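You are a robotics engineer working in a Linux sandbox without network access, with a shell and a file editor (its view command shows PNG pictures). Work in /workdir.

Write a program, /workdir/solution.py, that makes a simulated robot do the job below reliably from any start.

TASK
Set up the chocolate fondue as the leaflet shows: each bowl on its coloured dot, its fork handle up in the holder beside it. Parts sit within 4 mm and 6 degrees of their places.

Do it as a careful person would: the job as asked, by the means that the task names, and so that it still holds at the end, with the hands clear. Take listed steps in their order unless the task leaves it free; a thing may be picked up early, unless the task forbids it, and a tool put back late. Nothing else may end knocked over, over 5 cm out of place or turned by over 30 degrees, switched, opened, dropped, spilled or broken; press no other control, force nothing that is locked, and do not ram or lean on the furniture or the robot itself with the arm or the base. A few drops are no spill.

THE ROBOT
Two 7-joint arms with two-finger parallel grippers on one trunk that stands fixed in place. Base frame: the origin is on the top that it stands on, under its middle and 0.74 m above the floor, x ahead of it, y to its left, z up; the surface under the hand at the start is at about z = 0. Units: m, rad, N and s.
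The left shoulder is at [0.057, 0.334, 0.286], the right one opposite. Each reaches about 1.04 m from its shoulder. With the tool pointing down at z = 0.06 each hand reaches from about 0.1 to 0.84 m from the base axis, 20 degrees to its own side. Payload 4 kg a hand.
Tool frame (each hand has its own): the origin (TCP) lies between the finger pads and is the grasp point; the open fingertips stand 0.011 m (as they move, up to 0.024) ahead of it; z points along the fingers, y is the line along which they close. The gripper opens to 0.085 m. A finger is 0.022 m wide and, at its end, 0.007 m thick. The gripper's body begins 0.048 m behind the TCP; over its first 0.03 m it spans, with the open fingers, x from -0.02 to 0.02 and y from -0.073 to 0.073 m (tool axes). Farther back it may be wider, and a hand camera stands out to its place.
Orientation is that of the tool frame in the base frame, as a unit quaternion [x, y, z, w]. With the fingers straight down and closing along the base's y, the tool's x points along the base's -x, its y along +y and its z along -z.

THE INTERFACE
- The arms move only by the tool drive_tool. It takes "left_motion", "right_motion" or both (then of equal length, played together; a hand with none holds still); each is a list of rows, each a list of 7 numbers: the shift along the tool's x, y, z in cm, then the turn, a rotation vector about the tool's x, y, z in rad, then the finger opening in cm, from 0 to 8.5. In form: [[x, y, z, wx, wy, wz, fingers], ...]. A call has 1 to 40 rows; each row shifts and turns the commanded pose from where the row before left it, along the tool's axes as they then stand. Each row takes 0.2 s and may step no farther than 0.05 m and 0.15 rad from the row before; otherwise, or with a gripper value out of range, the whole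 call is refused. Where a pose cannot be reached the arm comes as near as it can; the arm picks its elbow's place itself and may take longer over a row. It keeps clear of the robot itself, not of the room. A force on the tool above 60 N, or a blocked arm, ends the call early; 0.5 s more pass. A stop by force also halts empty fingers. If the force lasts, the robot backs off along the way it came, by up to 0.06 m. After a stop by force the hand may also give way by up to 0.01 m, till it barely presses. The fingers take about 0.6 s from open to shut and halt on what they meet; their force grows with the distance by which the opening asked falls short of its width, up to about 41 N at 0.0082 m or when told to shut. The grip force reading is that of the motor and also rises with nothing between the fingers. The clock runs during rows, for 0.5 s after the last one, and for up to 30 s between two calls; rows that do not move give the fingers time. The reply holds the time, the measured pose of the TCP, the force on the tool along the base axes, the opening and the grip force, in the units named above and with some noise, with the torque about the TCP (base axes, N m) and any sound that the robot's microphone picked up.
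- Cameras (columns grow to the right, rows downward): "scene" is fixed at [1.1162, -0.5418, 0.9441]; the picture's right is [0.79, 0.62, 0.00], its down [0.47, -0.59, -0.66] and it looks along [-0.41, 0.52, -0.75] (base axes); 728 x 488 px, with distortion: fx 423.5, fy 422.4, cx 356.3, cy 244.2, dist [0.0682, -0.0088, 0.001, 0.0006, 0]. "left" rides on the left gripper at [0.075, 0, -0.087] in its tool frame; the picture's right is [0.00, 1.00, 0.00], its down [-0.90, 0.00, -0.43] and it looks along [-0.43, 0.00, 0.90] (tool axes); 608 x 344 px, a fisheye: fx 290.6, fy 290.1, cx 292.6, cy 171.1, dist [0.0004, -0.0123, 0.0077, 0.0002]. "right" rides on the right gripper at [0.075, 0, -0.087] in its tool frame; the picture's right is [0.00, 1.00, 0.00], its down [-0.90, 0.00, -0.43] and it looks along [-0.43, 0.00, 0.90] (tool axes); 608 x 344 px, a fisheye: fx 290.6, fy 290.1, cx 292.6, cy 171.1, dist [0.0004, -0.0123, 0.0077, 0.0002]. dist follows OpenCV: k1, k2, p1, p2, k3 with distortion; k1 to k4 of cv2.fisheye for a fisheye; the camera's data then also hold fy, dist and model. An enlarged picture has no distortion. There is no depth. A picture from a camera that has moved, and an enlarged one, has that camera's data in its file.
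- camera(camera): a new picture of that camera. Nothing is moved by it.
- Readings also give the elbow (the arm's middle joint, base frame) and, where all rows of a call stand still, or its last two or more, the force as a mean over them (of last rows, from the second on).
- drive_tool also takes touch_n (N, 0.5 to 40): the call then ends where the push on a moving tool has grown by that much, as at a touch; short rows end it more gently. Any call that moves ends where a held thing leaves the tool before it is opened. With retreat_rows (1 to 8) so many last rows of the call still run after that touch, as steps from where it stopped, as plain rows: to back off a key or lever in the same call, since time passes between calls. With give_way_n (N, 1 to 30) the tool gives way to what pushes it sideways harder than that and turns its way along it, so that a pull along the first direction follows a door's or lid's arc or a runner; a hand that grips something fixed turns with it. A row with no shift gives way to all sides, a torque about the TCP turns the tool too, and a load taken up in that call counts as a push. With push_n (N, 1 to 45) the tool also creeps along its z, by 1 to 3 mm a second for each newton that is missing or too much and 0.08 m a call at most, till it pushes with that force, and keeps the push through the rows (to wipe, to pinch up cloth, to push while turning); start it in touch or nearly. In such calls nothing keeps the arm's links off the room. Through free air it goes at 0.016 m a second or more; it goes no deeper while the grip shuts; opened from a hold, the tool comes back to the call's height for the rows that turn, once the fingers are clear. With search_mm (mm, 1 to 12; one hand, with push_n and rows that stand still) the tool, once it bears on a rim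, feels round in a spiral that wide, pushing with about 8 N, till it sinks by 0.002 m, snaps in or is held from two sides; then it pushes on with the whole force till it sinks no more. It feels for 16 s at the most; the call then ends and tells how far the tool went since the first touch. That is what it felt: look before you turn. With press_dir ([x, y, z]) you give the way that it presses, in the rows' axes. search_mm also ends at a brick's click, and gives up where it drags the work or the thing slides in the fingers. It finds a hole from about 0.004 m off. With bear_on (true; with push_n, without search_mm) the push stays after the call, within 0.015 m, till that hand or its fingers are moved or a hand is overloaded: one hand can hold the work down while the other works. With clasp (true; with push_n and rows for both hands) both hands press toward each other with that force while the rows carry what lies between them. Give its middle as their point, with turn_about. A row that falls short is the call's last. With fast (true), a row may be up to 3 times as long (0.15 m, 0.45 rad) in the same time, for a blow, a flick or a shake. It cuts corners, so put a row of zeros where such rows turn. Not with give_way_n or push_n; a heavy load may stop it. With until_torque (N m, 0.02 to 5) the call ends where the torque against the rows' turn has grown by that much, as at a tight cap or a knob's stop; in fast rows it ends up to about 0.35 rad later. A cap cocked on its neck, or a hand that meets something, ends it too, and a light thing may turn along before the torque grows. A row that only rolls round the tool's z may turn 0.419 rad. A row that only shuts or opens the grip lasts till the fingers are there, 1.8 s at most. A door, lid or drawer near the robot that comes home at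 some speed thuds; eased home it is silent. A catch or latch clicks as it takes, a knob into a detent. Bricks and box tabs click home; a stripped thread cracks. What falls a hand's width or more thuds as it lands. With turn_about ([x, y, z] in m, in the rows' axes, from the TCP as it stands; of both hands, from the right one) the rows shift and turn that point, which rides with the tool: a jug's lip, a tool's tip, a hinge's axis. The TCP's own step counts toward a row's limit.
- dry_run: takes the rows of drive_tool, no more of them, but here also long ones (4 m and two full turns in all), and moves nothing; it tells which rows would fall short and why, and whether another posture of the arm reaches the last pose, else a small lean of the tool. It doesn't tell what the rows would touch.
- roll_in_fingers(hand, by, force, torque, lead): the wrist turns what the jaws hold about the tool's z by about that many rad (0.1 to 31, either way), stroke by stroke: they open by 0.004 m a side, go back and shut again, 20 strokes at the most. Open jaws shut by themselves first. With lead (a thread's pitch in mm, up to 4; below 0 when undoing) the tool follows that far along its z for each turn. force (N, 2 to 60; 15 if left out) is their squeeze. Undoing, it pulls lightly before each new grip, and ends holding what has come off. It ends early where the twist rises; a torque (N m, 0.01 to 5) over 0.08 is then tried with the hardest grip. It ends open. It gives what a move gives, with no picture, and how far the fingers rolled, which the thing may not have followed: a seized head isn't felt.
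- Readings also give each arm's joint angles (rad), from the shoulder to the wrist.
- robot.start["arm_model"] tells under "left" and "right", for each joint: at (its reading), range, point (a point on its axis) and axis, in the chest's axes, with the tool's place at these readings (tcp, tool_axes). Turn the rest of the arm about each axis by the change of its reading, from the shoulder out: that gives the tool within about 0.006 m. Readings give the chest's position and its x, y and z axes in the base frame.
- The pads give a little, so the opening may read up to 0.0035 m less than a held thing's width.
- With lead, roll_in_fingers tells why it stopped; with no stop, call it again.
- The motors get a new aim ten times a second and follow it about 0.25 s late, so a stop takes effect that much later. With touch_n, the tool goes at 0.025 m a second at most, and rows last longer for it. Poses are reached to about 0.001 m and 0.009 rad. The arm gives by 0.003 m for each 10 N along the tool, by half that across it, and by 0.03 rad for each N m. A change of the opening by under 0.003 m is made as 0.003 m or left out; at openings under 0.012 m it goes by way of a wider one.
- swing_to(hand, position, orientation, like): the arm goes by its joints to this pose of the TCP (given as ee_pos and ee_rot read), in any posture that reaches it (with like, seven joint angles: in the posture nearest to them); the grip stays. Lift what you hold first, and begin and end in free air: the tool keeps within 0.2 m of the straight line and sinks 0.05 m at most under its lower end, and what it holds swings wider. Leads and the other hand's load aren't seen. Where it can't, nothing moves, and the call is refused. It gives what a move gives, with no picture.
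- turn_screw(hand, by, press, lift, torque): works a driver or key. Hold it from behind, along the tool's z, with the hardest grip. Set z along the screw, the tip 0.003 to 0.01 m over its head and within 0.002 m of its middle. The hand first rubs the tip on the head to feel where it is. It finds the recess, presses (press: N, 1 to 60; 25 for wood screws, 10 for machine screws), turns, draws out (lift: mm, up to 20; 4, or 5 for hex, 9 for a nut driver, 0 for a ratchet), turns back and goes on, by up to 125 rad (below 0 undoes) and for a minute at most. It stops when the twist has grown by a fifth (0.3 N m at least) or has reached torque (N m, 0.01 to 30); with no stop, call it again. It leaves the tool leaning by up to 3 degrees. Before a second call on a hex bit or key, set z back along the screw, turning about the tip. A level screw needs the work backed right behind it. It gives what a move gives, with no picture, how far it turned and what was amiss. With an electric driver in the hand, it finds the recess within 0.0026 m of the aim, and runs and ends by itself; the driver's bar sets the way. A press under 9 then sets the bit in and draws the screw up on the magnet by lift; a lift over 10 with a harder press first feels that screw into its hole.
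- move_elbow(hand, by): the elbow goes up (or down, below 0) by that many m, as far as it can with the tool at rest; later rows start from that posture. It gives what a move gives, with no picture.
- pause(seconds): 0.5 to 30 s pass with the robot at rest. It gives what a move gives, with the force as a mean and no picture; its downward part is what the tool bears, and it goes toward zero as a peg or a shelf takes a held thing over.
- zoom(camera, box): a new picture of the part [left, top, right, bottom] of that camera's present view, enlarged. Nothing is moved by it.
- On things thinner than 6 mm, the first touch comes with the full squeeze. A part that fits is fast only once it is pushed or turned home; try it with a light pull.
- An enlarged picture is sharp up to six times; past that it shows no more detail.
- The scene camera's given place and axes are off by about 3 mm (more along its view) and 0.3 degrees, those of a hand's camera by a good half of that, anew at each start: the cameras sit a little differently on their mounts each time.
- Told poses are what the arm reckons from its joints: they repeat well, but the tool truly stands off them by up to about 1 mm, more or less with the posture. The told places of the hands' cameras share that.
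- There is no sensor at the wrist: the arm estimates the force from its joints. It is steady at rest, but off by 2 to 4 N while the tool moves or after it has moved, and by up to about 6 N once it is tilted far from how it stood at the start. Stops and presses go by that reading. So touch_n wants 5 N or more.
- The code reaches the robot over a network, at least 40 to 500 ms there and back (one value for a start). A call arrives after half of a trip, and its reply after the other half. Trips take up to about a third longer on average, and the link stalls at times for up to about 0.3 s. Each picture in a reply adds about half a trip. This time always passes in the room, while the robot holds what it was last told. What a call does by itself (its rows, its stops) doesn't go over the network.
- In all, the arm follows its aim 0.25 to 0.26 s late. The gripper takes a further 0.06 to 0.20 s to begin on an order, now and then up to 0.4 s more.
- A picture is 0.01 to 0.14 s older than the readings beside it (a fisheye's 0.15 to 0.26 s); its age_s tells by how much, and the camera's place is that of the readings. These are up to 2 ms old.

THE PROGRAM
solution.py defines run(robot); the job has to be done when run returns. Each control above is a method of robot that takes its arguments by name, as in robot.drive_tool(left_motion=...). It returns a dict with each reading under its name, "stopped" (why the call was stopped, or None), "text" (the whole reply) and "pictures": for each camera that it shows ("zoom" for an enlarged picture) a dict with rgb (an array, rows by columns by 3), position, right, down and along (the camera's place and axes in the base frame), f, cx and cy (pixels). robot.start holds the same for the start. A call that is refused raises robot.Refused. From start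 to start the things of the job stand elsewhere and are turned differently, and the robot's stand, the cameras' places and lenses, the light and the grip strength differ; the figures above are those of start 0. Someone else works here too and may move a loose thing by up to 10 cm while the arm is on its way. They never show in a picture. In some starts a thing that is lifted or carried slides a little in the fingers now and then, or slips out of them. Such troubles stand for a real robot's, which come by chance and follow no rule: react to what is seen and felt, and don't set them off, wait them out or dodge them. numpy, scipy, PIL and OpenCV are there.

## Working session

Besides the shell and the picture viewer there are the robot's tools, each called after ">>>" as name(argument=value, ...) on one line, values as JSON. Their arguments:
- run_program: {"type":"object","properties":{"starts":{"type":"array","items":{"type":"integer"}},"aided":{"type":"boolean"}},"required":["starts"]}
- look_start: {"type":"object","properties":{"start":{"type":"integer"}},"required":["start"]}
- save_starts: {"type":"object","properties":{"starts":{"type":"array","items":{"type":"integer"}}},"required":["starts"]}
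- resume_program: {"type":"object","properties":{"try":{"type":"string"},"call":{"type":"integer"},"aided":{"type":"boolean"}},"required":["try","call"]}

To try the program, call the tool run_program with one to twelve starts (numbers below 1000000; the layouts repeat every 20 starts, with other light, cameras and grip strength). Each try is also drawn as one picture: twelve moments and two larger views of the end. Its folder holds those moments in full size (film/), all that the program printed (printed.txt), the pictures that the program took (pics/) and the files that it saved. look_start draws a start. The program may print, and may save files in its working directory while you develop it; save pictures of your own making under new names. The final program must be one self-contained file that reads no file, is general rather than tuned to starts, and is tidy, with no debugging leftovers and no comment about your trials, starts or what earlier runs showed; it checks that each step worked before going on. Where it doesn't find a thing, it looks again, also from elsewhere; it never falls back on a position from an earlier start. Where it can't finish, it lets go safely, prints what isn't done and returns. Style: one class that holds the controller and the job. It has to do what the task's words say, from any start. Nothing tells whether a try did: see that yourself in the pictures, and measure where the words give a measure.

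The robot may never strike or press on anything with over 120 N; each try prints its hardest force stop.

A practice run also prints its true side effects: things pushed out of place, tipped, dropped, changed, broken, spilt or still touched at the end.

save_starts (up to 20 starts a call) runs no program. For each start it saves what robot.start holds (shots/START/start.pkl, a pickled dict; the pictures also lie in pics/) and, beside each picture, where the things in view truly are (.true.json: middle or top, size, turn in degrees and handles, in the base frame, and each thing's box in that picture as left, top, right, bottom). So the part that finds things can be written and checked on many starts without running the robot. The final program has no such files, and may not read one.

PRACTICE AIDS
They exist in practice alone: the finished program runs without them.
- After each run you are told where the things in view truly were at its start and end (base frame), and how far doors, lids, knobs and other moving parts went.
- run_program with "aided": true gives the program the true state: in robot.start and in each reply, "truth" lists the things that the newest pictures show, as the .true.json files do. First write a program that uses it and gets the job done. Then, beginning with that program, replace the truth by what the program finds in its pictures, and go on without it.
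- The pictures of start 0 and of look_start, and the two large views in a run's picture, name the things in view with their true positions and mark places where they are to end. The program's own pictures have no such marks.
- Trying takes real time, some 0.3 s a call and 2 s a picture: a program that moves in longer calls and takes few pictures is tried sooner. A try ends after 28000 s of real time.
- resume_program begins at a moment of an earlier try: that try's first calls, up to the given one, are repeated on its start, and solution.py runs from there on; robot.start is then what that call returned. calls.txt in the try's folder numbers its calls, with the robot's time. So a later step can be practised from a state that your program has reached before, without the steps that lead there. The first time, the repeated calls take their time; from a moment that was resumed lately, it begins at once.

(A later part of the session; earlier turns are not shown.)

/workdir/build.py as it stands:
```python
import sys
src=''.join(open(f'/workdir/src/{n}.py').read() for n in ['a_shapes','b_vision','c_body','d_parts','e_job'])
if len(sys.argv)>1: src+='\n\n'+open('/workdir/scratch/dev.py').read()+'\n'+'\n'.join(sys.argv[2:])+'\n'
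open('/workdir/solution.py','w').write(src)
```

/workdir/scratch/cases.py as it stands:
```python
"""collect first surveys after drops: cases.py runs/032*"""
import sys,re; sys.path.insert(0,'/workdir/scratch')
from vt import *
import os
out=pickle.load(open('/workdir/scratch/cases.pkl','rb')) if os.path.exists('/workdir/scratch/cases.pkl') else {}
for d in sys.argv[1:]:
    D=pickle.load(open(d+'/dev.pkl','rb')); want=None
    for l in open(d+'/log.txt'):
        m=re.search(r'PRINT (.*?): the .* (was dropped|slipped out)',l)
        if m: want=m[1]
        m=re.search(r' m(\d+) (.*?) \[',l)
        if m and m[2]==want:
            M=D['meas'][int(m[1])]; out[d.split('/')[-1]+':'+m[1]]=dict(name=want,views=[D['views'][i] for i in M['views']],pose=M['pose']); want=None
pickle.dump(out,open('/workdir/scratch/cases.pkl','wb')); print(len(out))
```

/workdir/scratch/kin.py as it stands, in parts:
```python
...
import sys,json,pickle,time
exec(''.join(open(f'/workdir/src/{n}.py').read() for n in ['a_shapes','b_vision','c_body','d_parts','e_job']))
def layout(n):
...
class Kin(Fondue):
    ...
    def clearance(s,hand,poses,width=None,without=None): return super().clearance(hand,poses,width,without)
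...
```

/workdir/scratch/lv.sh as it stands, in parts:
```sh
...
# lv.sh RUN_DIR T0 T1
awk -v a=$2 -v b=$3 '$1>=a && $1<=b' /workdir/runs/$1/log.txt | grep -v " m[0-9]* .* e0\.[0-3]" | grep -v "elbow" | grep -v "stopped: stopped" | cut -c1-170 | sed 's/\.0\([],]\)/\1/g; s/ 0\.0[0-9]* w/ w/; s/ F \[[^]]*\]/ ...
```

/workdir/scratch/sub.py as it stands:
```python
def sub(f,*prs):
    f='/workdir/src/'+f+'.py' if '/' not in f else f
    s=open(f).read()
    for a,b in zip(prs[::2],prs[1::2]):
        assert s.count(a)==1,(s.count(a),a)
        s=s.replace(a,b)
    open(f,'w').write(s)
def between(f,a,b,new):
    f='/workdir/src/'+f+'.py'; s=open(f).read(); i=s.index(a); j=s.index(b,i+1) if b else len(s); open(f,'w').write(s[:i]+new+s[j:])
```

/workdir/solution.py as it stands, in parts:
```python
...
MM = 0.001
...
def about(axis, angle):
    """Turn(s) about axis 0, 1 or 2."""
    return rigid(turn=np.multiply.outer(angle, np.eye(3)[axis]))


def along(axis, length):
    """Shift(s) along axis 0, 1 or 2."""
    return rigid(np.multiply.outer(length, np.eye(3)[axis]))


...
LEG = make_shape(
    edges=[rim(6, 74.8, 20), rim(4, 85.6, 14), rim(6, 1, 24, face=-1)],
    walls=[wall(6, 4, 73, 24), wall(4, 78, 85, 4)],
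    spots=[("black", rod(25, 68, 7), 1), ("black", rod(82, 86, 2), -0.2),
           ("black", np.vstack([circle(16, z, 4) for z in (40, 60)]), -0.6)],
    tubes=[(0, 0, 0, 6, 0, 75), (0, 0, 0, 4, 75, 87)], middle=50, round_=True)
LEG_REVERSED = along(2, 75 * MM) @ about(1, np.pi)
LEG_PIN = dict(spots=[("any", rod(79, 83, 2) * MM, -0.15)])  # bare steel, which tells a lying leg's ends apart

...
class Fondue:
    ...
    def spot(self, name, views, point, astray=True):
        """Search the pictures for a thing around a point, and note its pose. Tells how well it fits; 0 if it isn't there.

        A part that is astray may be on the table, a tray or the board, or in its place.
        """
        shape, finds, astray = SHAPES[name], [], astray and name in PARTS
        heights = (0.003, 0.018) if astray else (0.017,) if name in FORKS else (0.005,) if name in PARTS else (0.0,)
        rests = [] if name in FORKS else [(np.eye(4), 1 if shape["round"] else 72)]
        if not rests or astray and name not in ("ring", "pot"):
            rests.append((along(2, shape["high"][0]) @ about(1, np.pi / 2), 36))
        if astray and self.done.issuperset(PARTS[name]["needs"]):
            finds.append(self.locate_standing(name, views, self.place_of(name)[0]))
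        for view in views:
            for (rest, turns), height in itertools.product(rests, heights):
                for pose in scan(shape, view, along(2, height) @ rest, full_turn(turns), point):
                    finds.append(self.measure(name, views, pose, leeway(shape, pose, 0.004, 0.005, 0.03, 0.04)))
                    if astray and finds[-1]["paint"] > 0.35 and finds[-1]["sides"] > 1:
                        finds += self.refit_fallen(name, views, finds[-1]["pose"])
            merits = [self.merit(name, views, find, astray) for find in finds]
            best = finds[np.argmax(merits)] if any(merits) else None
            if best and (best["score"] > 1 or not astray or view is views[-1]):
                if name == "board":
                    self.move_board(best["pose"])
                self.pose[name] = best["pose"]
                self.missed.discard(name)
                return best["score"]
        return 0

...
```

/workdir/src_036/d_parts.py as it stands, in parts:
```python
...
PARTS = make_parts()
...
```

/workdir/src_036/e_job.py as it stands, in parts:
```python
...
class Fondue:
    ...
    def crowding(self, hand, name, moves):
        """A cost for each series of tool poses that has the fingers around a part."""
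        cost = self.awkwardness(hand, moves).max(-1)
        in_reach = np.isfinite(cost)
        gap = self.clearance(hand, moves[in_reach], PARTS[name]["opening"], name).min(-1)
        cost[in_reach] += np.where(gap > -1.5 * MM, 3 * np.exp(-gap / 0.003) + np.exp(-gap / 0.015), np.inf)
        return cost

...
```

```bash
cd /workdir; for n in 5 13 28 7 16 12 10 18; do echo == $n; grep -E "DROP|PRINT| plan .*\(" runs/036_start$n/log.txt | sed 's/np.int64//g' | cut -c1-175 | uniq -f2 -c | head -34; done; cat scratch/kin2.out | grep -v "set up" | cut -c1-300; wc -l scratch/kin2.out
```

```text
== 5
      1   99.8 #35  plan right tealight 0.015 3.5 0.4s ((9), (0))
      1  143.8 #56  plan right leg 1 0.015 3.5 2.7s ((17), (0))
      1  172.9 #67 DROP leg 1 from [412.0, -4.0, 105.0] to [([310.0, 16.0, 6.0], 90), ([620.0, -264.0, 49.0], 0), ([623.0, -217.0, 49.0], 0)]
      1  172.9 #67 PRINT leg 1: the leg 1 was dropped
      6  213.2 #77 PRINT leg 1: there is no room to grip the leg 1
      1  359.6 #103  plan right leg 2 0.015 3.5 2.6s ((18), (0))
      1  392.1 #114 DROP leg 2 from [503.0, -53.0, 159.0] to [([310.0, 16.0, 6.0], 90), ([620.0, -264.0, 49.0], 0), ([434.0, -82.0, 24.0], 90)]
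      1  392.1 #114 PRINT leg 2: the leg 2 was dropped
      6  443.1 #125 PRINT leg 2: there is no room to grip the leg 2
      1  655.1 #191  plan right leg 3 0.015 3.5 2.7s ((8), (0))
      1  681.8 #202 DROP leg 3 from [507.0, 45.0, 135.0] to [([310.0, 16.0, 6.0], 90), ([454.0, 68.0, 24.0], 90), ([434.0, -82.0, 24.0], 90)]
      1  681.8 #202 PRINT leg 3: the leg 3 was dropped
      6  774.5 #225 PRINT leg 3: there is no room to grip the leg 3
      7 1034.8 #305 PRINT leg 1: there is no room to grip the leg 1
      7 1273.1 #366 PRINT leg 2: there is no room to grip the leg 2
      7 1527.3 #425 PRINT leg 3: there is no room to grip the leg 3
      1 1783.7 #480 PRINT Not done: leg 1, leg 2, leg 3, ring, pot, green bowl, red bowl, yellow bowl, blue bowl, green fork, red fork, yellow fork, blue fork
== 13
      1   88.3 #34  plan right tealight 0.015 3.5 0.4s ((12), (0))
      1  215.2 #86  plan right leg 1 0.015 3.5 2.5s ((6), (0))
      1  240.2 #97 DROP leg 1 from [527.0, -13.0, 104.0] to [([426.0, -53.0, 6.0], 90), ([720.0, -253.0, 49.0], 0), ([720.0, -206.0, 49.0], 0)]
      1  240.2 #97 PRINT leg 1: the leg 1 was dropped
      1  252.8 #102  plan right leg 1 0.015 3.5 1.9s ((1), (120))
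      1  419.6 #177 PRINT leg 1: the leg 1 doesn't go into its place
      1  486.4 #189  plan left leg 1 0.015 3.5 3.1s ((12), (19))
      1  520.3 #203 PRINT leg 1: the leg 1 slipped out
      1  562.6 #214  plan right leg 2 0.015 3.5 2.2s ((7), (0))
      1  587.6 #225 DROP leg 2 from [610.0, -61.0, 158.0] to [([524.0, -9.0, 62.0], 0), ([643.0, -34.0, 24.0], 90), ([720.0, -206.0, 49.0], 0)]
      1  587.6 #225 PRINT leg 2: the leg 2 was dropped
      1  636.4 #231  plan right leg 2 0.015 3.5 1.8s ((12), (39))
      1  704.5 #258  plan right leg 3 0.015 3.5 2.4s ((20), (0))
      1  727.1 #269 DROP leg 3 from [642.0, -46.0, 134.0] to [([524.0, -10.0, 62.0], 0), ([608.0, -57.0, 62.0], 0), ([635.0, -112.0, 46.0], 57)]
      1  727.1 #269 PRINT leg 3: the leg 3 was dropped
      1  805.4 #282  plan left leg 3 0.015 3.5 4.4s ((0), (20))
      1  912.8 #305  plan right leg 3 0.015 3.5 3.7s ((12), (67))
      1  978.7 #317  plan right leg 3 0.005 None 0.4s ((12), (105))
      1  994.2 #323  plan right leg 3 0.015 3.5 0.8s ((12), (108))
      1 1023.4 #329 PRINT leg 3: the leg 3 doesn't stay where it was seen
      1 1023.4 #329  plan right leg 3 0.015 3.5 4.2s ((12), (38))
      1 1060.8 #335  plan right leg 3 0.015 3.5 2.0s ((12), (80))
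      1 1122.9 #342  plan right leg 3 0.005 None 0.3s ((12), (123))
      1 1136.5 #348  plan right leg 3 0.015 3.5 2.2s ((12), (44))
      1 1171.2 #354 PRINT leg 3: the leg 3 doesn't stay where it was seen
      1 1189.2 #355  plan right leg 3 0.015 3.5 2.3s ((9), (2))
      1 1201.2 #361  plan right leg 3 0.015 3.5 3.2s ((12), (44))
      1 1257.8 #371  plan right leg 3 0.015 3.5 2.1s ((15), (2))
      1 1312.9 #378  plan right leg 3 0.005 None 0.5s ((12), (117))
      1 1330.1 #384 PRINT leg 3: the leg 3 doesn't stay where it was seen
      1 1356.2 #385  plan left leg 3 0.015 3.5 1.7s ((0), (92))
      1 1404.2 #393  plan left leg 3 0.015 3.5 0.5s ((10), (8))
      1 1505.7 #411  plan left leg 3 0.015 3.5 4.8s ((12), (56))
      1 1622.7 #430  plan right leg 3 0.015 3.5 2.2s ((17), (2))
== 28
      1   96.5 #37  plan left tealight 0.015 3.5 0.4s ((6), (0))
      1  141.6 #59  plan right leg 1 0.015 3.5 3.5s ((16), (0))
      1  166.1 #70 DROP leg 1 from [357.0, 115.0, 97.0] to [([308.0, -242.0, 49.0], 0), ([432.0, 155.0, 24.0], 90), ([374.0, -174.0, 49.0], 0)]
      1  166.1 #70 PRINT leg 1: the leg 1 was dropped
      1  182.5 #75  plan left leg 1 0.015 3.5 4.3s ((12), (68))
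      1  218.0 #81  plan left leg 1 0.015 3.5 4.0s ((12), (68))
      1  310.3 #114  plan left leg 2 0.015 3.5 3.1s ((14), (0))
      1  344.4 #131 DROP leg 2 from [385.0, 32.0, 101.0] to [([715.0, -44.0, -728.0], 90), ([358.0, 129.0, 62.0], 0), ([374.0, -174.0, 49.0], 0)]
      1  344.4 #131 PRINT leg 2: the leg 2 was dropped
      1  394.1 #138  plan right leg 2 0.015 3.5 4.2s ((0), (8))
      1  638.5 #186  plan left leg 2 0.015 3.5 3.8s ((12), (45))
      1  670.0 #192  plan left leg 2 0.015 3.5 4.2s ((0), (26))
      1  724.8 #199  plan left leg 2 0.015 3.5 2.1s ((12), (9))
      1  736.9 #205 PRINT leg 2: the leg 2 doesn't stay where it was seen
      1  736.9 #205  plan left leg 2 0.015 3.5 1.3s ((13), (13))
      1  824.2 #224  plan left leg 2 0.015 3.5 2.9s ((15), (1))
      1  874.7 #235 PRINT leg 2: there is no room to grip the leg 2
      1  962.8 #252  plan right leg 2 0.015 3.5 4.5s ((12), (20))
      1 1061.6 #271  plan left leg 2 0.015 3.5 2.0s ((12), (32))
      1 1073.0 #277  plan left leg 2 0.015 3.5 5.9s ((12), (67))
      1 1138.8 #289  plan left leg 2 0.005 None 0.4s ((12), (99))
      1 1151.9 #295 PRINT leg 2: the leg 2 doesn't stay where it was seen
      1 1177.0 #296 PRINT leg 2: there is no room to grip the leg 2
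      1 1326.3 #321  plan right leg 2 0.015 3.5 4.2s ((12), (14))
      1 1393.1 #332  plan left leg 2 0.015 3.5 4.0s ((12), (62))
      1 1433.5 #340  plan right leg 2 0.015 3.5 4.5s ((15), (0))
      1 1662.1 #377 PRINT leg 2: there is no room to grip the leg 2
      1 1756.2 #391 PRINT leg 2: the left arm was held up on its way (None)
      1 1762.0 #393  plan right leg 3 0.015 3.5 3.4s ((10), (0))
      1 1785.6 #404 DROP leg 3 from [432.0, 49.0, 150.0] to [([715.0, -44.0, -728.0], 90), ([358.0, 129.0, 62.0], 0), ([463.0, 41.0, 24.0], 90)]
      1 1785.6 #404 PRINT leg 3: the leg 3 was dropped
      1 1802.3 #409  plan left leg 3 0.015 3.5 5.1s ((12), (56))
      1 2068.0 #479 PRINT leg 2: there is no room to grip the leg 2
      1 2261.3 #518  plan left leg 2 0.015 3.5 2.7s ((11), (15))
== 7
      1   79.8 #34  plan right tealight 0.015 3.5 0.4s ((12), (0))
      1  124.1 #55  plan right leg 1 0.015 3.5 2.2s ((7), (0))
      1  149.3 #66 DROP leg 1 from [471.0, 37.0, 178.0] to [([512.0, -34.0, 24.0], 90), ([634.0, -225.0, 49.0], 0), ([624.0, -180.0, 49.0], 0)]
      1  149.3 #66 PRINT leg 1: the leg 1 was dropped
      1  168.0 #74  plan left leg 1 0.015 3.5 3.9s ((12), (32))
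      1  217.7 #81 PRINT leg 1: there is no room to grip the leg 1
      1  344.9 #107  plan right leg 1 0.015 3.5 1.9s ((12), (27))
      1  420.7 #144  plan right leg 2 0.015 3.5 2.4s ((9), (0))
      1  443.4 #156  plan right leg 2 0.015 3.5 2.4s ((6), (0))
      1  480.5 #167 DROP leg 2 from [580.0, -64.0, 176.0] to [([474.0, 37.0, 62.0], 0), ([622.0, -42.0, 25.0], 98), ([624.0, -179.0, 49.0], 0)]
      1  480.5 #167 PRINT leg 2: the leg 2 was dropped
      1  489.5 #172  plan right leg 2 0.015 3.5 0.9s ((12), (9))
      1  585.1 #210  plan right leg 3 0.015 3.5 2.6s ((20), (0))
      1  607.2 #221 DROP leg 3 from [576.0, 23.0, 158.0] to [([474.0, 37.0, 62.0], 0), ([558.0, -8.0, 62.0], 0), ([962.0, 135.0, -728.0], 90)]
      1  607.2 #221 PRINT leg 3: the leg 3 was dropped
      1  794.7 #259 PRINT leg 3: there is no room to grip the leg 3
      1  978.1 #301  plan right leg 3 0.015 3.5 3.9s ((17), (2))
      1 1113.0 #327  plan right leg 3 0.015 3.5 1.9s ((17), (2))
      1 1168.4 #342 PRINT leg 3: there is no room to grip the leg 3
      1 1411.9 #391  plan left leg 3 0.015 3.5 1.5s ((12), (33))
      1 1436.5 #397  plan left leg 3 0.015 3.5 4.0s ((0), (44))
      1 1530.6 #415  plan left leg 3 0.015 3.5 2.7s ((17), (0))
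      1 1835.5 #472  plan right leg 3 0.015 3.5 5.0s ((12), (109))
      1 1854.4 #478 PRINT leg 3: the leg 3 doesn't stay where it was seen
      1 1980.9 #499  plan left leg 3 0.015 3.5 1.5s ((0), (21))
      1 2262.6 #552  plan left leg 3 0.015 3.5 1.3s ((11), (21))
      1 2306.7 #561  plan left leg 3 0.015 3.5 2.5s ((12), (43))
      1 2357.7 #569  plan left leg 3 0.015 3.5 1.4s ((11), (27))
      1 2373.6 #575 PRINT leg 3: the leg 3 doesn't stay where it was seen
      1 2495.7 #597  plan left leg 3 0.015 3.5 3.8s ((12), (44))
      2 2544.0 #604 PRINT leg 3: there is no room to grip the leg 3
      1 2803.4 #656  plan right leg 3 0.015 3.5 2.9s ((12), (67))
      1 2862.5 #664  plan left leg 3 0.015 3.5 1.7s ((11), (21))
      1 3003.7 #694  plan left leg 3 0.015 3.5 2.3s ((0), (44))
== 16
      1   94.3 #34  plan right tealight 0.015 3.5 0.4s ((9), (0))
      1  133.0 #55  plan right leg 1 0.015 3.5 2.6s ((8), (0))
      1  160.0 #66 DROP leg 1 from [426.0, -12.0, 150.0] to [([366.0, 16.0, 18.0], 109), ([591.0, -263.0, 49.0], 0), ([590.0, -216.0, 49.0], 0)]
      1  160.0 #66 PRINT leg 1: the leg 1 was dropped
      1  198.3 #78  plan left leg 1 0.005 None 0.8s ((12), (40))
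      1  217.2 #86 PRINT leg 1: the left arm finds no free way
      1  273.2 #95  plan right leg 1 0.015 3.5 2.4s ((12), (21))
      1  298.4 #102 PRINT leg 1: the fingers didn't close on the leg 1
      1  326.2 #110  plan left leg 1 0.015 3.5 3.7s ((12), (19))
      1  381.2 #133  plan right leg 2 0.015 3.5 2.7s ((8), (0))
      1  406.1 #144 DROP leg 2 from [522.0, -55.0, 123.0] to [([424.0, -16.0, 62.0], 0), ([485.0, -75.0, 35.0], 108), ([590.0, -216.0, 49.0], 0)]
      1  406.1 #144 PRINT leg 2: the leg 2 was dropped
      1  427.2 #149  plan right leg 2 0.015 3.5 3.1s ((12), (33))
      1  535.8 #187  plan right leg 3 0.015 3.5 2.7s ((20), (0))
      1  572.2 #204 DROP leg 3 from [511.0, 32.0, 132.0] to [([424.0, -16.0, 62.0], 0), ([509.0, -62.0, 62.0], 0), ([467.0, 48.0, 32.0], 104)]
      1  572.2 #204 PRINT leg 3: the leg 3 was dropped
      1  595.9 #209  plan left leg 3 0.015 3.5 3.0s ((0), (33))
      1  635.4 #220 PRINT leg 3: it found no way there; nothing moved
      1  686.5 #229  plan left leg 3 0.015 3.5 5.3s ((12), (20))
      1  782.7 #260 PRINT Not done: ring, pot, green bowl, red bowl, yellow bowl, blue bowl, green fork, red fork, yellow fork, blue fork
== 12
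      1   90.5 #35  plan right tealight 0.015 3.5 0.5s ((12), (0))
      1  139.1 #56  plan right leg 1 0.015 3.5 3.0s ((8), (0))
      1  166.2 #67 DROP leg 1 from [447.0, -30.0, 122.0] to [([639.0, -302.0, 49.0], 0), ([424.0, -32.0, 24.0], 90), ([641.0, -208.0, 49.0], 0)]
      1  166.2 #67 PRINT leg 1: the leg 1 was dropped
      1  188.4 #73  plan right leg 1 0.015 3.5 2.6s ((12), (8))
      1  282.7 #98  plan right leg 2 0.015 3.5 2.8s ((7), (0))
      1  308.4 #109 DROP leg 2 from [516.0, -69.0, 96.0] to [([532.0, -44.0, 24.0], 90), ([425.0, -10.0, 62.0], 0), ([641.0, -208.0, 49.0], 0)]
      1  308.4 #109 PRINT leg 2: the leg 2 was dropped
      1  334.0 #115  plan right leg 2 0.015 3.5 3.2s ((12), (20))
      1  418.8 #141  plan right leg 3 0.015 3.5 2.6s ((20), (0))
      1  442.4 #152 DROP leg 3 from [560.0, -67.0, 131.0] to [([508.0, -58.0, 62.0], 0), ([425.0, -10.0, 62.0], 0), ([624.0, -55.0, 6.0], 90)]
      1  442.4 #152 PRINT leg 3: the leg 3 was dropped
      1  483.9 #160  plan left leg 3 0.015 3.5 4.4s ((12), (26))
      1  570.9 #192 PRINT Not done: ring, pot, green bowl, red bowl, yellow bowl, blue bowl, green fork, red fork, yellow fork, blue fork
== 10
      1   77.7 #34  plan right tealight 0.015 3.5 0.4s ((12), (0))
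      1  119.0 #55  plan right leg 1 0.015 3.5 2.9s ((17), (0))
      1  144.0 #66 DROP leg 1 from [425.0, -14.0, 112.0] to [([432.0, 39.0, 24.0], 90), ([589.0, -258.0, 49.0], 0), ([587.0, -212.0, 49.0], 0)]
      1  144.0 #66 PRINT leg 1: the leg 1 was dropped
      1  180.5 #72  plan left leg 1 0.015 3.5 3.6s ((12), (68))
      1  241.4 #99  plan right leg 2 0.015 3.5 3.2s ((20), (0))
      1  263.9 #110 DROP leg 2 from [504.0, -65.0, 113.0] to [([415.0, -11.0, 62.0], 0), ([589.0, -258.0, 49.0], 0), ([460.0, -92.0, 26.0], 94)]
      1  263.9 #110 PRINT leg 2: the leg 2 was dropped
      1  312.5 #129  plan right leg 2 0.015 3.5 4.4s ((12), (56))
      1  395.7 #155  plan right leg 3 0.015 3.5 2.5s ((17), (0))
      1  417.8 #166 DROP leg 3 from [504.0, 35.0, 132.0] to [([415.0, -11.0, 62.0], 0), ([483.0, 45.0, 37.0], 111), ([497.0, -60.0, 62.0], 0)]
      1  417.8 #166 PRINT leg 3: the leg 3 was dropped
      1  477.8 #178  plan left leg 3 0.015 3.5 3.7s ((12), (21))
      1  497.4 #184  plan left leg 3 0.015 3.5 3.4s ((12), (9))
      1  595.0 #216 PRINT Not done: ring, pot, green bowl, red bowl, yellow bowl, blue bowl, green fork, red fork, yellow fork, blue fork
== 18
      1   76.8 #35  plan right tealight 0.015 3.5 0.4s ((10), (0))
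      1  121.3 #56  plan right leg 1 0.015 3.5 2.0s ((18), (0))
      1  145.3 #67 DROP leg 1 from [546.0, -66.0, 138.0] to [([539.0, -49.0, 24.0], 90), ([676.0, -276.0, 49.0], 0), ([679.0, -229.0, 49.0], 0)]
      1  145.3 #67 PRINT leg 1: the leg 1 was dropped
      1  162.9 #72  plan right leg 1 0.015 3.5 2.6s ((12), (44))
      1  251.6 #104 PRINT leg 1: the leg 1 doesn't stand in its place
      1  289.4 #119  plan right leg 2 0.015 3.5 2.3s ((7), (0))
      1  312.6 #130 DROP leg 2 from [618.0, -84.0, 180.0] to [([524.0, -10.0, 62.0], 0), ([584.0, -103.0, 27.0], 96), ([679.0, -229.0, 49.0], 0)]
      1  312.6 #130 PRINT leg 2: the leg 2 was dropped
      1  321.6 #135  plan right leg 2 0.015 3.5 3.7s ((12), (68))
      1  413.1 #163  plan right leg 3 0.015 3.5 2.1s ((20), (0))
      1  435.9 #174 DROP leg 3 from [603.0, 37.0, 134.0] to [([524.0, -10.0, 62.0], 0), ([607.0, -58.0, 62.0], 0), ([641.0, 8.0, 27.0], 95)]
      1  435.9 #174 PRINT leg 3: the leg 3 was dropped
      1  468.2 #180  plan left leg 3 0.015 3.5 1.6s ((11), (68))
      1  581.4 #234 PRINT Not done: ring, pot, green bowl, red bowl, yellow bowl, blue bowl, green fork, red fork, yellow fork, blue fork
60 scratch/kin2.out
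```

```bash
cd /workdir && grep -E "leaflet|calib" runs/036_start5/log.txt | cut -c1-150; awk '$1>390 && $1<470' runs/036_start5/log.txt | grep -vE " m[0-9]+ " | cut -c1-150 | head -50; grep -E "spot leg [23]" runs/036_start5/log.txt | cut -c1-100 | head -24; grep -h "real" runs/036*/log.txt
```

```text
  26.8 #11   m2 leaflet [2, 3] e0.94 p1.00 s0.51 d [-5.6, -25.8, 0.2] [0.0, 0.1, 3.1] err[19.8, 3.1, -1.4] tilt 0
  48.3 #18 calib left [0.98, 0.08, -0.19] [-0.1, -0.15, -0.08] [468.9, -3.7, -0.0] [-0.04, 0.02, -3.85]
  84.2 #30 calib right [-0.14, 0.9, -0.13] [-0.06, -0.03, -0.01] [469.6, -2.7, -0.0] [0.02, -0.0, -3.84]
 392.1 #114 DROP leg 2 from [503.0, -53.0, 159.0] to [([310.0, 16.0, 6.0], 90), ([620.0, -264.0, 49.0], 0), ([434.0, -82.0, 24.0], 90)]
 392.1 #114 PRINT leg 2: the leg 2 was dropped
 392.1 #114 INSTALL leg 2
 392.1 #114 FIND leg 2
 392.1 #114    elbow right [0.27, 0.61, -0.29, 1.47, -0.02, 1.05, 1.21]
 392.1 #114    elbow right [0.27, 0.61, -0.29, 1.47, -0.02, 1.05, 1.21]
 408.0 #115    drive r 17  [509.0, -51.0, 222.0] err [0.0, -0.0, -0.0] 0.003 w23.6 F [-1.4, -0.9, -0.5] [0.6, 0.6, 0.1, 1.3, -0.1, 1.2, -0.2]
 409.6 #116    drive r 1  [509.0, -51.0, 222.0] err [0.0, 0.0, 0.2] 0.000 w85.2 F [-1.3, -0.8, -0.6] 
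 414.6 #118    drive r 16  [537.0, -111.0, 211.0] err [0.9, -0.3, 0.4] 0.007 w85.2 F [0.5, -0.6, 0.4] [0.5, 0.6, 0.3, 1.3, -0.5, 1.3, -1.1]
 414.6 #119  spot leg 2 1.1023569676511467 10.5s [309.2, -27.4, 6.0]
 414.6 #119 TAKE leg 2
 429.3 #120    drive r 12  [420.0, -421.0, 319.0] err [-0.2, -1.1, -0.8] 0.004 w85.2 F [-0.1, -1.0, -1.6] 
 430.5 #121    elbow right [0.19, 0.16, 0.53, 1.66, -0.09, 1.34, -0.69]
 430.5 #121    elbow left [0.13, 0.16, 0.46, 1.66, -0.08, 1.34, 1.91]
 430.5 #121  plan left leg 2 0.015 3.5 1.1s None
 433.0 #122    elbow right [0.19, 0.16, 0.53, 1.66, -0.09, 1.34, -0.69]
 433.0 #122  plan right leg 2 0.015 3.5 1.0s None
 433.0 #122    elbow left [0.13, 0.16, 0.46, 1.66, -0.08, 1.34, 1.91]
 433.0 #122  plan left leg 2 0.015 inf 1.1s None
 436.4 #123    elbow right [0.19, 0.16, 0.53, 1.66, -0.09, 1.34, -0.69]
 436.4 #123  plan right leg 2 0.015 inf 1.0s None
 436.4 #123    elbow left [0.13, 0.16, 0.46, 1.66, -0.08, 1.34, 1.91]
 436.4 #123  plan left leg 2 0.005 inf 1.1s None
 439.8 #124    elbow right [0.19, 0.16, 0.53, 1.66, -0.09, 1.34, -0.69]
 439.8 #124  plan right leg 2 0.005 inf 0.9s None
 439.8 #124    elbow left [0.13, 0.16, 0.46, 1.66, -0.08, 1.34, 1.91]
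 439.8 #124  plan left leg 2 0.005 None 1.1s None
 443.1 #125    elbow right [0.19, 0.16, 0.53, 1.66, -0.09, 1.34, -0.69]
 443.1 #125  plan right leg 2 0.005 None 1.0s None
 443.1 #125 PRINT leg 2: there is no room to grip the leg 2
 443.1 #125 INSTALL leg 2
 443.1 #125 FIND leg 2
 447.7 #126    drive l 13  [319.0, 55.0, 219.0] err [-0.1, -0.2, -1.0] 0.007 w85.2 F [-0.8, 0.3, 1.6] 
 451.5 #128    drive l 10  [325.0, -43.0, 211.0] err [0.5, -0.6, -0.0] 0.004 w85.2 F [-0.5, 1.4, 1.9] 
 451.5 #129  spot leg 2 1.056126233885823 10.5s [308.2, -29.9, 6.5]
 451.5 #129 TAKE leg 2
 451.5 #129    elbow left [1.12, 0.64, 0.17, 1.32, 0.02, 1.46, 0.43]
 451.5 #129  plan left leg 2 0.015 3.5 1.1s None
 467.9 #130    drive l 15  [418.0, 420.0, 321.0] err [-1.6, 0.2, 0.7] 0.007 w85.2 F [-1.2, 0.1, 1.4] [0.2, 0.2, 0.6, 1.7, -0.1, 1.3, 1.9]
 469.2 #131    elbow left [0.23, 0.16, 0.57, 1.67, -0.08, 1.34, 1.92]
  92.2 #34  spot leg 2 0.958294807482902 0.7s [623.8, -216.0, 3.7]
  92.2 #34  spot leg 3 0.89256831950759 0.7s [620.6, -264.1, 4.6]
 414.6 #119  spot leg 2 1.1023569676511467 10.5s [309.2, -27.4, 6.0]
 451.5 #129  spot leg 2 1.056126233885823 10.5s [308.2, -29.9, 6.5]
 493.0 #142  spot leg 2 1.0181336542637054 10.5s [308.1, -29.8, 6.6]
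 534.9 #155  spot leg 2 1.041235117359833 10.5s [308.2, -30.0, 7.8]
 576.7 #168  spot leg 2 1.0139853315147747 10.6s [308.1, -29.8, 6.3]
 619.0 #181  spot leg 2 1.044185239454084 11.0s [308.4, -29.2, 4.4]
 705.9 #208  spot leg 3 0.8151327283298916 17.1s [525.0, 207.4, 7.7]
 738.9 #215  spot leg 3 1.1227417931753867 11.3s [308.6, -27.5, 4.8]
 783.0 #229  spot leg 3 1.0366583955311497 12.9s [307.7, -29.8, 6.2]
 827.1 #242  spot leg 3 1.0350657283606006 11.0s [308.3, -29.7, 5.7]
 871.0 #256  spot leg 3 1.0451290686845056 10.6s [308.2, -29.7, 6.3]
 912.6 #269  spot leg 3 1.0395880323636553 10.0s [308.2, -29.8, 6.4]
 953.0 #282  spot leg 3 1.065086860766066 9.4s [308.3, -29.8, 7.2]
1256.2 #364  spot leg 2 1.045062356165 8.9s [308.4, -29.8, 5.2]
1287.1 #370  spot leg 2 1.0391319275335271 10.2s [308.3, -30.0, 6.6]
1317.3 #375  spot leg 2 1.0459882214538134 9.8s [308.3, -29.8, 6.7]
1352.9 #384  spot leg 2 1.0070002648291085 10.3s [308.4, -30.1, 6.9]
1389.3 #393  spot leg 2 1.0434620914503057 9.1s [308.5, -30.0, 7.1]
1424.1 #402  spot leg 2 1.0744899277515358 11.5s [308.3, -29.8, 6.8]
1461.7 #411  spot leg 2 1.0513694045378652 10.6s [308.3, -30.2, 7.3]
1498.8 #420  spot leg 3 1.027809187268749 11.7s [308.3, -29.8, 7.3]
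1537.3 #429  spot leg 3 1.0413641532711617 11.6s [308.3, -29.9, 6.9]
 595.0 #216 real 959.7264819145203 cpu 177.414414258
 570.9 #192 real 871.4212598800659 cpu 146.786305219
2607.8 #619 real 4202.999008655548 cpu 1376.273623405
 782.7 #260 real 1242.9490611553192 cpu 235.673325797
 581.4 #234 real 885.8107378482819 cpu 149.226479293
4588.2 #971 real 7069.7759482860565 cpu 2830.925517538
1783.7 #480 real 3004.308901786804 cpu 842.474349197
4707.9 #1024 real 7149.876113653183 cpu 2969.469341686
```

```bash
cd /workdir/scratch && cp solution_035.py ../solution.py && cat > ed.py <<'E'
from sub import *
sub('e_job','''        if astray and self.done.issuperset''','''        if astray and shape is LEG:
            rests.append((LEG_PROPPED, 36))
        if astray and self.done.issuperset''')
sub('a_shapes','''LEG_PIN =''','''LEG_PROPPED = along(2, 19 * MM) @ about(1, 1.0)  # leaning on a holder, from the board or from a socket
LEG_PIN =''')
E
python3 ed.py; python3 cases.py ../runs/036_start13 ../runs/036_start16 ../runs/036_start10 && time OMP_NUM_THREADS=1 python3 cs.py 036,034_start10,034_start12,034_start13 2>&1 | cut -c1-110
```

```text
118
034_start10:69 leg 1 0.9964110414025151 e0.73 p0.67 tilt 90 true 90 err [-1.  1. -1.] 27s *
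034_start10:148 leg 2 1.0146689867072223 e0.76 p0.71 tilt 95 true 96 err [-1.  0.  1.] 12s *
034_start10:263 leg 3 1.0015030919257049 e0.69 p0.78 tilt 57 true 57 err [-1.  1.  1.] 17s *
034_start12:84 leg 1 0 e0.07 p0.07 tilt 11 true 90 err [130.  92. 156.] 18s *
034_start12:698 leg 2 1.0804876427382042 e0.75 p0.82 tilt 90 true 90 err [ 1. -0. -1.] 17s *
034_start12:1035 leg 3 0.9185894660948634 e0.71 p0.51 tilt 90 true 90 err [ 2.  1. -0.] 27s *
034_start13:88 leg 1 0.9342895023866528 e0.74 p0.50 tilt 90 true 90 err [-1.  1. -0.] 22s *
034_start13:172 leg 2 0.9178690783868779 e0.73 p0.47 tilt 91 true 90 err [-1.  2.  0.] 28s *
034_start13:280 leg 3 0.9723387435339201 e0.76 p0.52 tilt 90 true 90 err [-0. -0. -0.] 25s *
036_start13:79 leg 1 0.9113203729697527 e0.72 p0.49 tilt 90 true 90 err [ 0. -0. -1.] 14s *
036_start13:209 leg 1 0.940212966628692 e0.73 p0.53 tilt 1 true 0 err [-0. -1. -0.] 27s 
036_start13:311 leg 2 0.9940585805577039 e0.71 p0.74 tilt 90 true 90 err [-0.  1. -2.] 23s *
036_start13:388 leg 3 0.9924258763524059 e0.66 p0.82 tilt 56 true 57 err [-1.  0. -1.] 32s *
036_start16:79 leg 1 1.0606903463505934 e0.74 p0.69 tilt 107 true 109 err [ 1.  1. -2.] 16s *
036_start16:221 leg 2 0.9596749024071776 e0.71 p0.65 tilt 108 true 108 err [ 1.  0. -0.] 27s *
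036_start16:319 leg 3 0.8704052577062249 e0.72 p0.46 tilt 104 true 104 err [-0.  1. -2.] 21s *
036_start10:70 leg 1 1.0425692590046376 e0.86 p0.44 tilt 90 true 90 err [ 0.  1. -0.] 13s *
036_start10:126 leg 2 0.9464774705778991 e0.75 p0.50 tilt 92 true 94 err [ 0.  0. -1.] 22s *
036_start10:193 leg 3 0.8121717750870576 e0.62 p0.55 tilt 96 true 111 err [ 0. -0. -3.] 20s *
real	3m30.816s
user	6m34.585s
sys	0m11.261s
```

```bash
cd /workdir/scratch && cat > ed.py <<'E'
from sub import *
sub('e_job','''        """A cost for each series of tool poses that has the fingers around a part."""''','''        """A cost for each series of tool poses that has the fingers around a part, both open and shut."""''',
'''        gap = self.clearance(hand, moves[in_reach], PARTS[name]["opening"], name).min(-1)
        cost[in_reach] += np.where(gap > -1.5 * MM, 3 * np.exp(-gap / 0.003) + np.exp(-gap / 0.015), np.inf)
''','''        gap, shut = (self.clearance(hand, moves[in_reach], PARTS[name][key], name).min(-1) for key in ("opening", "width"))
        free = (gap > -1.5 * MM) & (shut > -2.5 * MM)
        cost[in_reach] += np.where(free, 3 * np.exp(-gap / 0.003) + np.exp(-gap / 0.015), np.inf)
''')
E
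python3 ed.py; cd ..; time TIPS=1 OMP_NUM_THREADS=1 timeout 575 python3 scratch/kin.py | sed -E 's/top \[[0-9, ]*\]//' | cut -c1-200
```

```text
23 board [0.4  0.08] llrrrllllll-128Rl-128Ll-105Ll-120L sw 6 sim 878s cpu 46s  ['The fondue is set up.'] []
28 board [0.4  0.09] llrrrllllll-127Rl-127Ll-112Ll-119L sw 4 sim 852s cpu 44s  ['The fondue is set up.'] []
0 board [ 0.55 -0.01] rrrrrrlllll-94Rl-79Rl-94Ll-108L sw 2 sim 826s cpu 32s  ['The fondue is set up.'] []
1 board [ 0.48 -0.01] rrrrrrlllll-98Rl-90Rl-105Ll-120L sw 5 sim 841s cpu 38s  ['The fondue is set up.'] []
2 board [0.5  0.04] rrrrrrlllll-100Rl-92Rl-100Ll-122L sw 6 sim 846s cpu 39s  ['The fondue is set up.'] []
4 board [0.5  0.04] rrrrrrlllll-103Rl-88Rl-95Ll-118L sw 6 sim 849s cpu 38s  ['The fondue is set up.'] []
5 board [ 0.47 -0.  ] rrrrrrlllll-102Rl-94Rl-102Ll-124L sw 4 sim 826s cpu 40s  ['The fondue is set up.'] []
6 board [ 0.46 -0.  ] rrrrrrlllll-102Rl-102Rl-109Ll-124L sw 5 sim 846s cpu 41s  ['The fondue is set up.'] []
7 board [0.53 0.04] rrrrrrlllll-96Rl-88Rl-96Ll-118L sw 5 sim 866s cpu 37s  ['The fondue is set up.'] []
9 board [ 0.58 -0.  ] rrrrrrlllll-88Rl-81Rl-51Ll-88L sw 11 sim 868s cpu 35s  ['The fondue is set up.'] []
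10 board [ 0.47 -0.01] rrrrrrlllll-99Rl-91Rl-106Ll-121L sw 4 sim 843s cpu 41s  ['The fondue is set up.'] []
11 board [ 0.57 -0.01] rrrrrrlllll-91Rl-84Rl-91Ll-84L sw 9 sim 883s cpu 35s  ['The fondue is set up.'] []
12 board [ 0.48 -0.01] rrrrrrlllll-98Rl-90Rl-105Ll-120L sw 6 sim 857s cpu 39s  ['The fondue is set up.'] []
13 board [ 0.58 -0.01] rrrrrrlllll-90Rl-90Rl-83Ll-105L sw 1 sim 814s cpu 34s  ['The fondue is set up.'] []
14 board [0.4  0.03] rrrrrrlllll-105Rl-98Rl-105Ll-120L sw 4 sim 820s cpu 47s  ['The fondue is set up.'] ['tight left None None']
15 board [ 0.58 -0.01] rrrrrrlllll-90Rl-83Rl-53Ll-83L sw 7 sim 881s cpu 33s  ['The fondue is set up.'] []
16 board [ 0.48 -0.01] rrrrrrlllll-97Rl-89Rl-104Ll-119L sw 2 sim 821s cpu 38s  ['The fondue is set up.'] []
17 board [0.51 0.04] rrrrrrlllll-99Rl-99Rl-99Ll-121L sw 5 sim 841s cpu 37s  ['The fondue is set up.'] []
18 board [ 0.58 -0.01] rrrrrrlllll-83Rl-83Rl-60Ll-105L sw 3 sim 837s cpu 34s  ['The fondue is set up.'] []
19 board [ 0.58 -0.01] rrrrrrlllll-90Rl-98Rl-46Ll-83L sw 7 sim 853s cpu 50s  ['The fondue is set up.'] ['tight left None None']
real	6m41.438s
user	12m37.427s
sys	0m15.107s
```

```bash
cd /workdir && python3 build.py && cp -r src src_037 && cp solution.py scratch/solution_037.py && python3 -c "import ast;ast.parse(open('solution.py').read())" && diff scratch/solution_035.py solution.py | grep -c '^[<>]'; grep -nE "open\(|pickle|truth|DROPS|log\(" solution.py
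```

```text
42
293:    return np.log(smooth[..., 0] / smooth[..., 1]), np.log(smooth[..., 2] / smooth[..., 1]), smooth.mean(-1)
```

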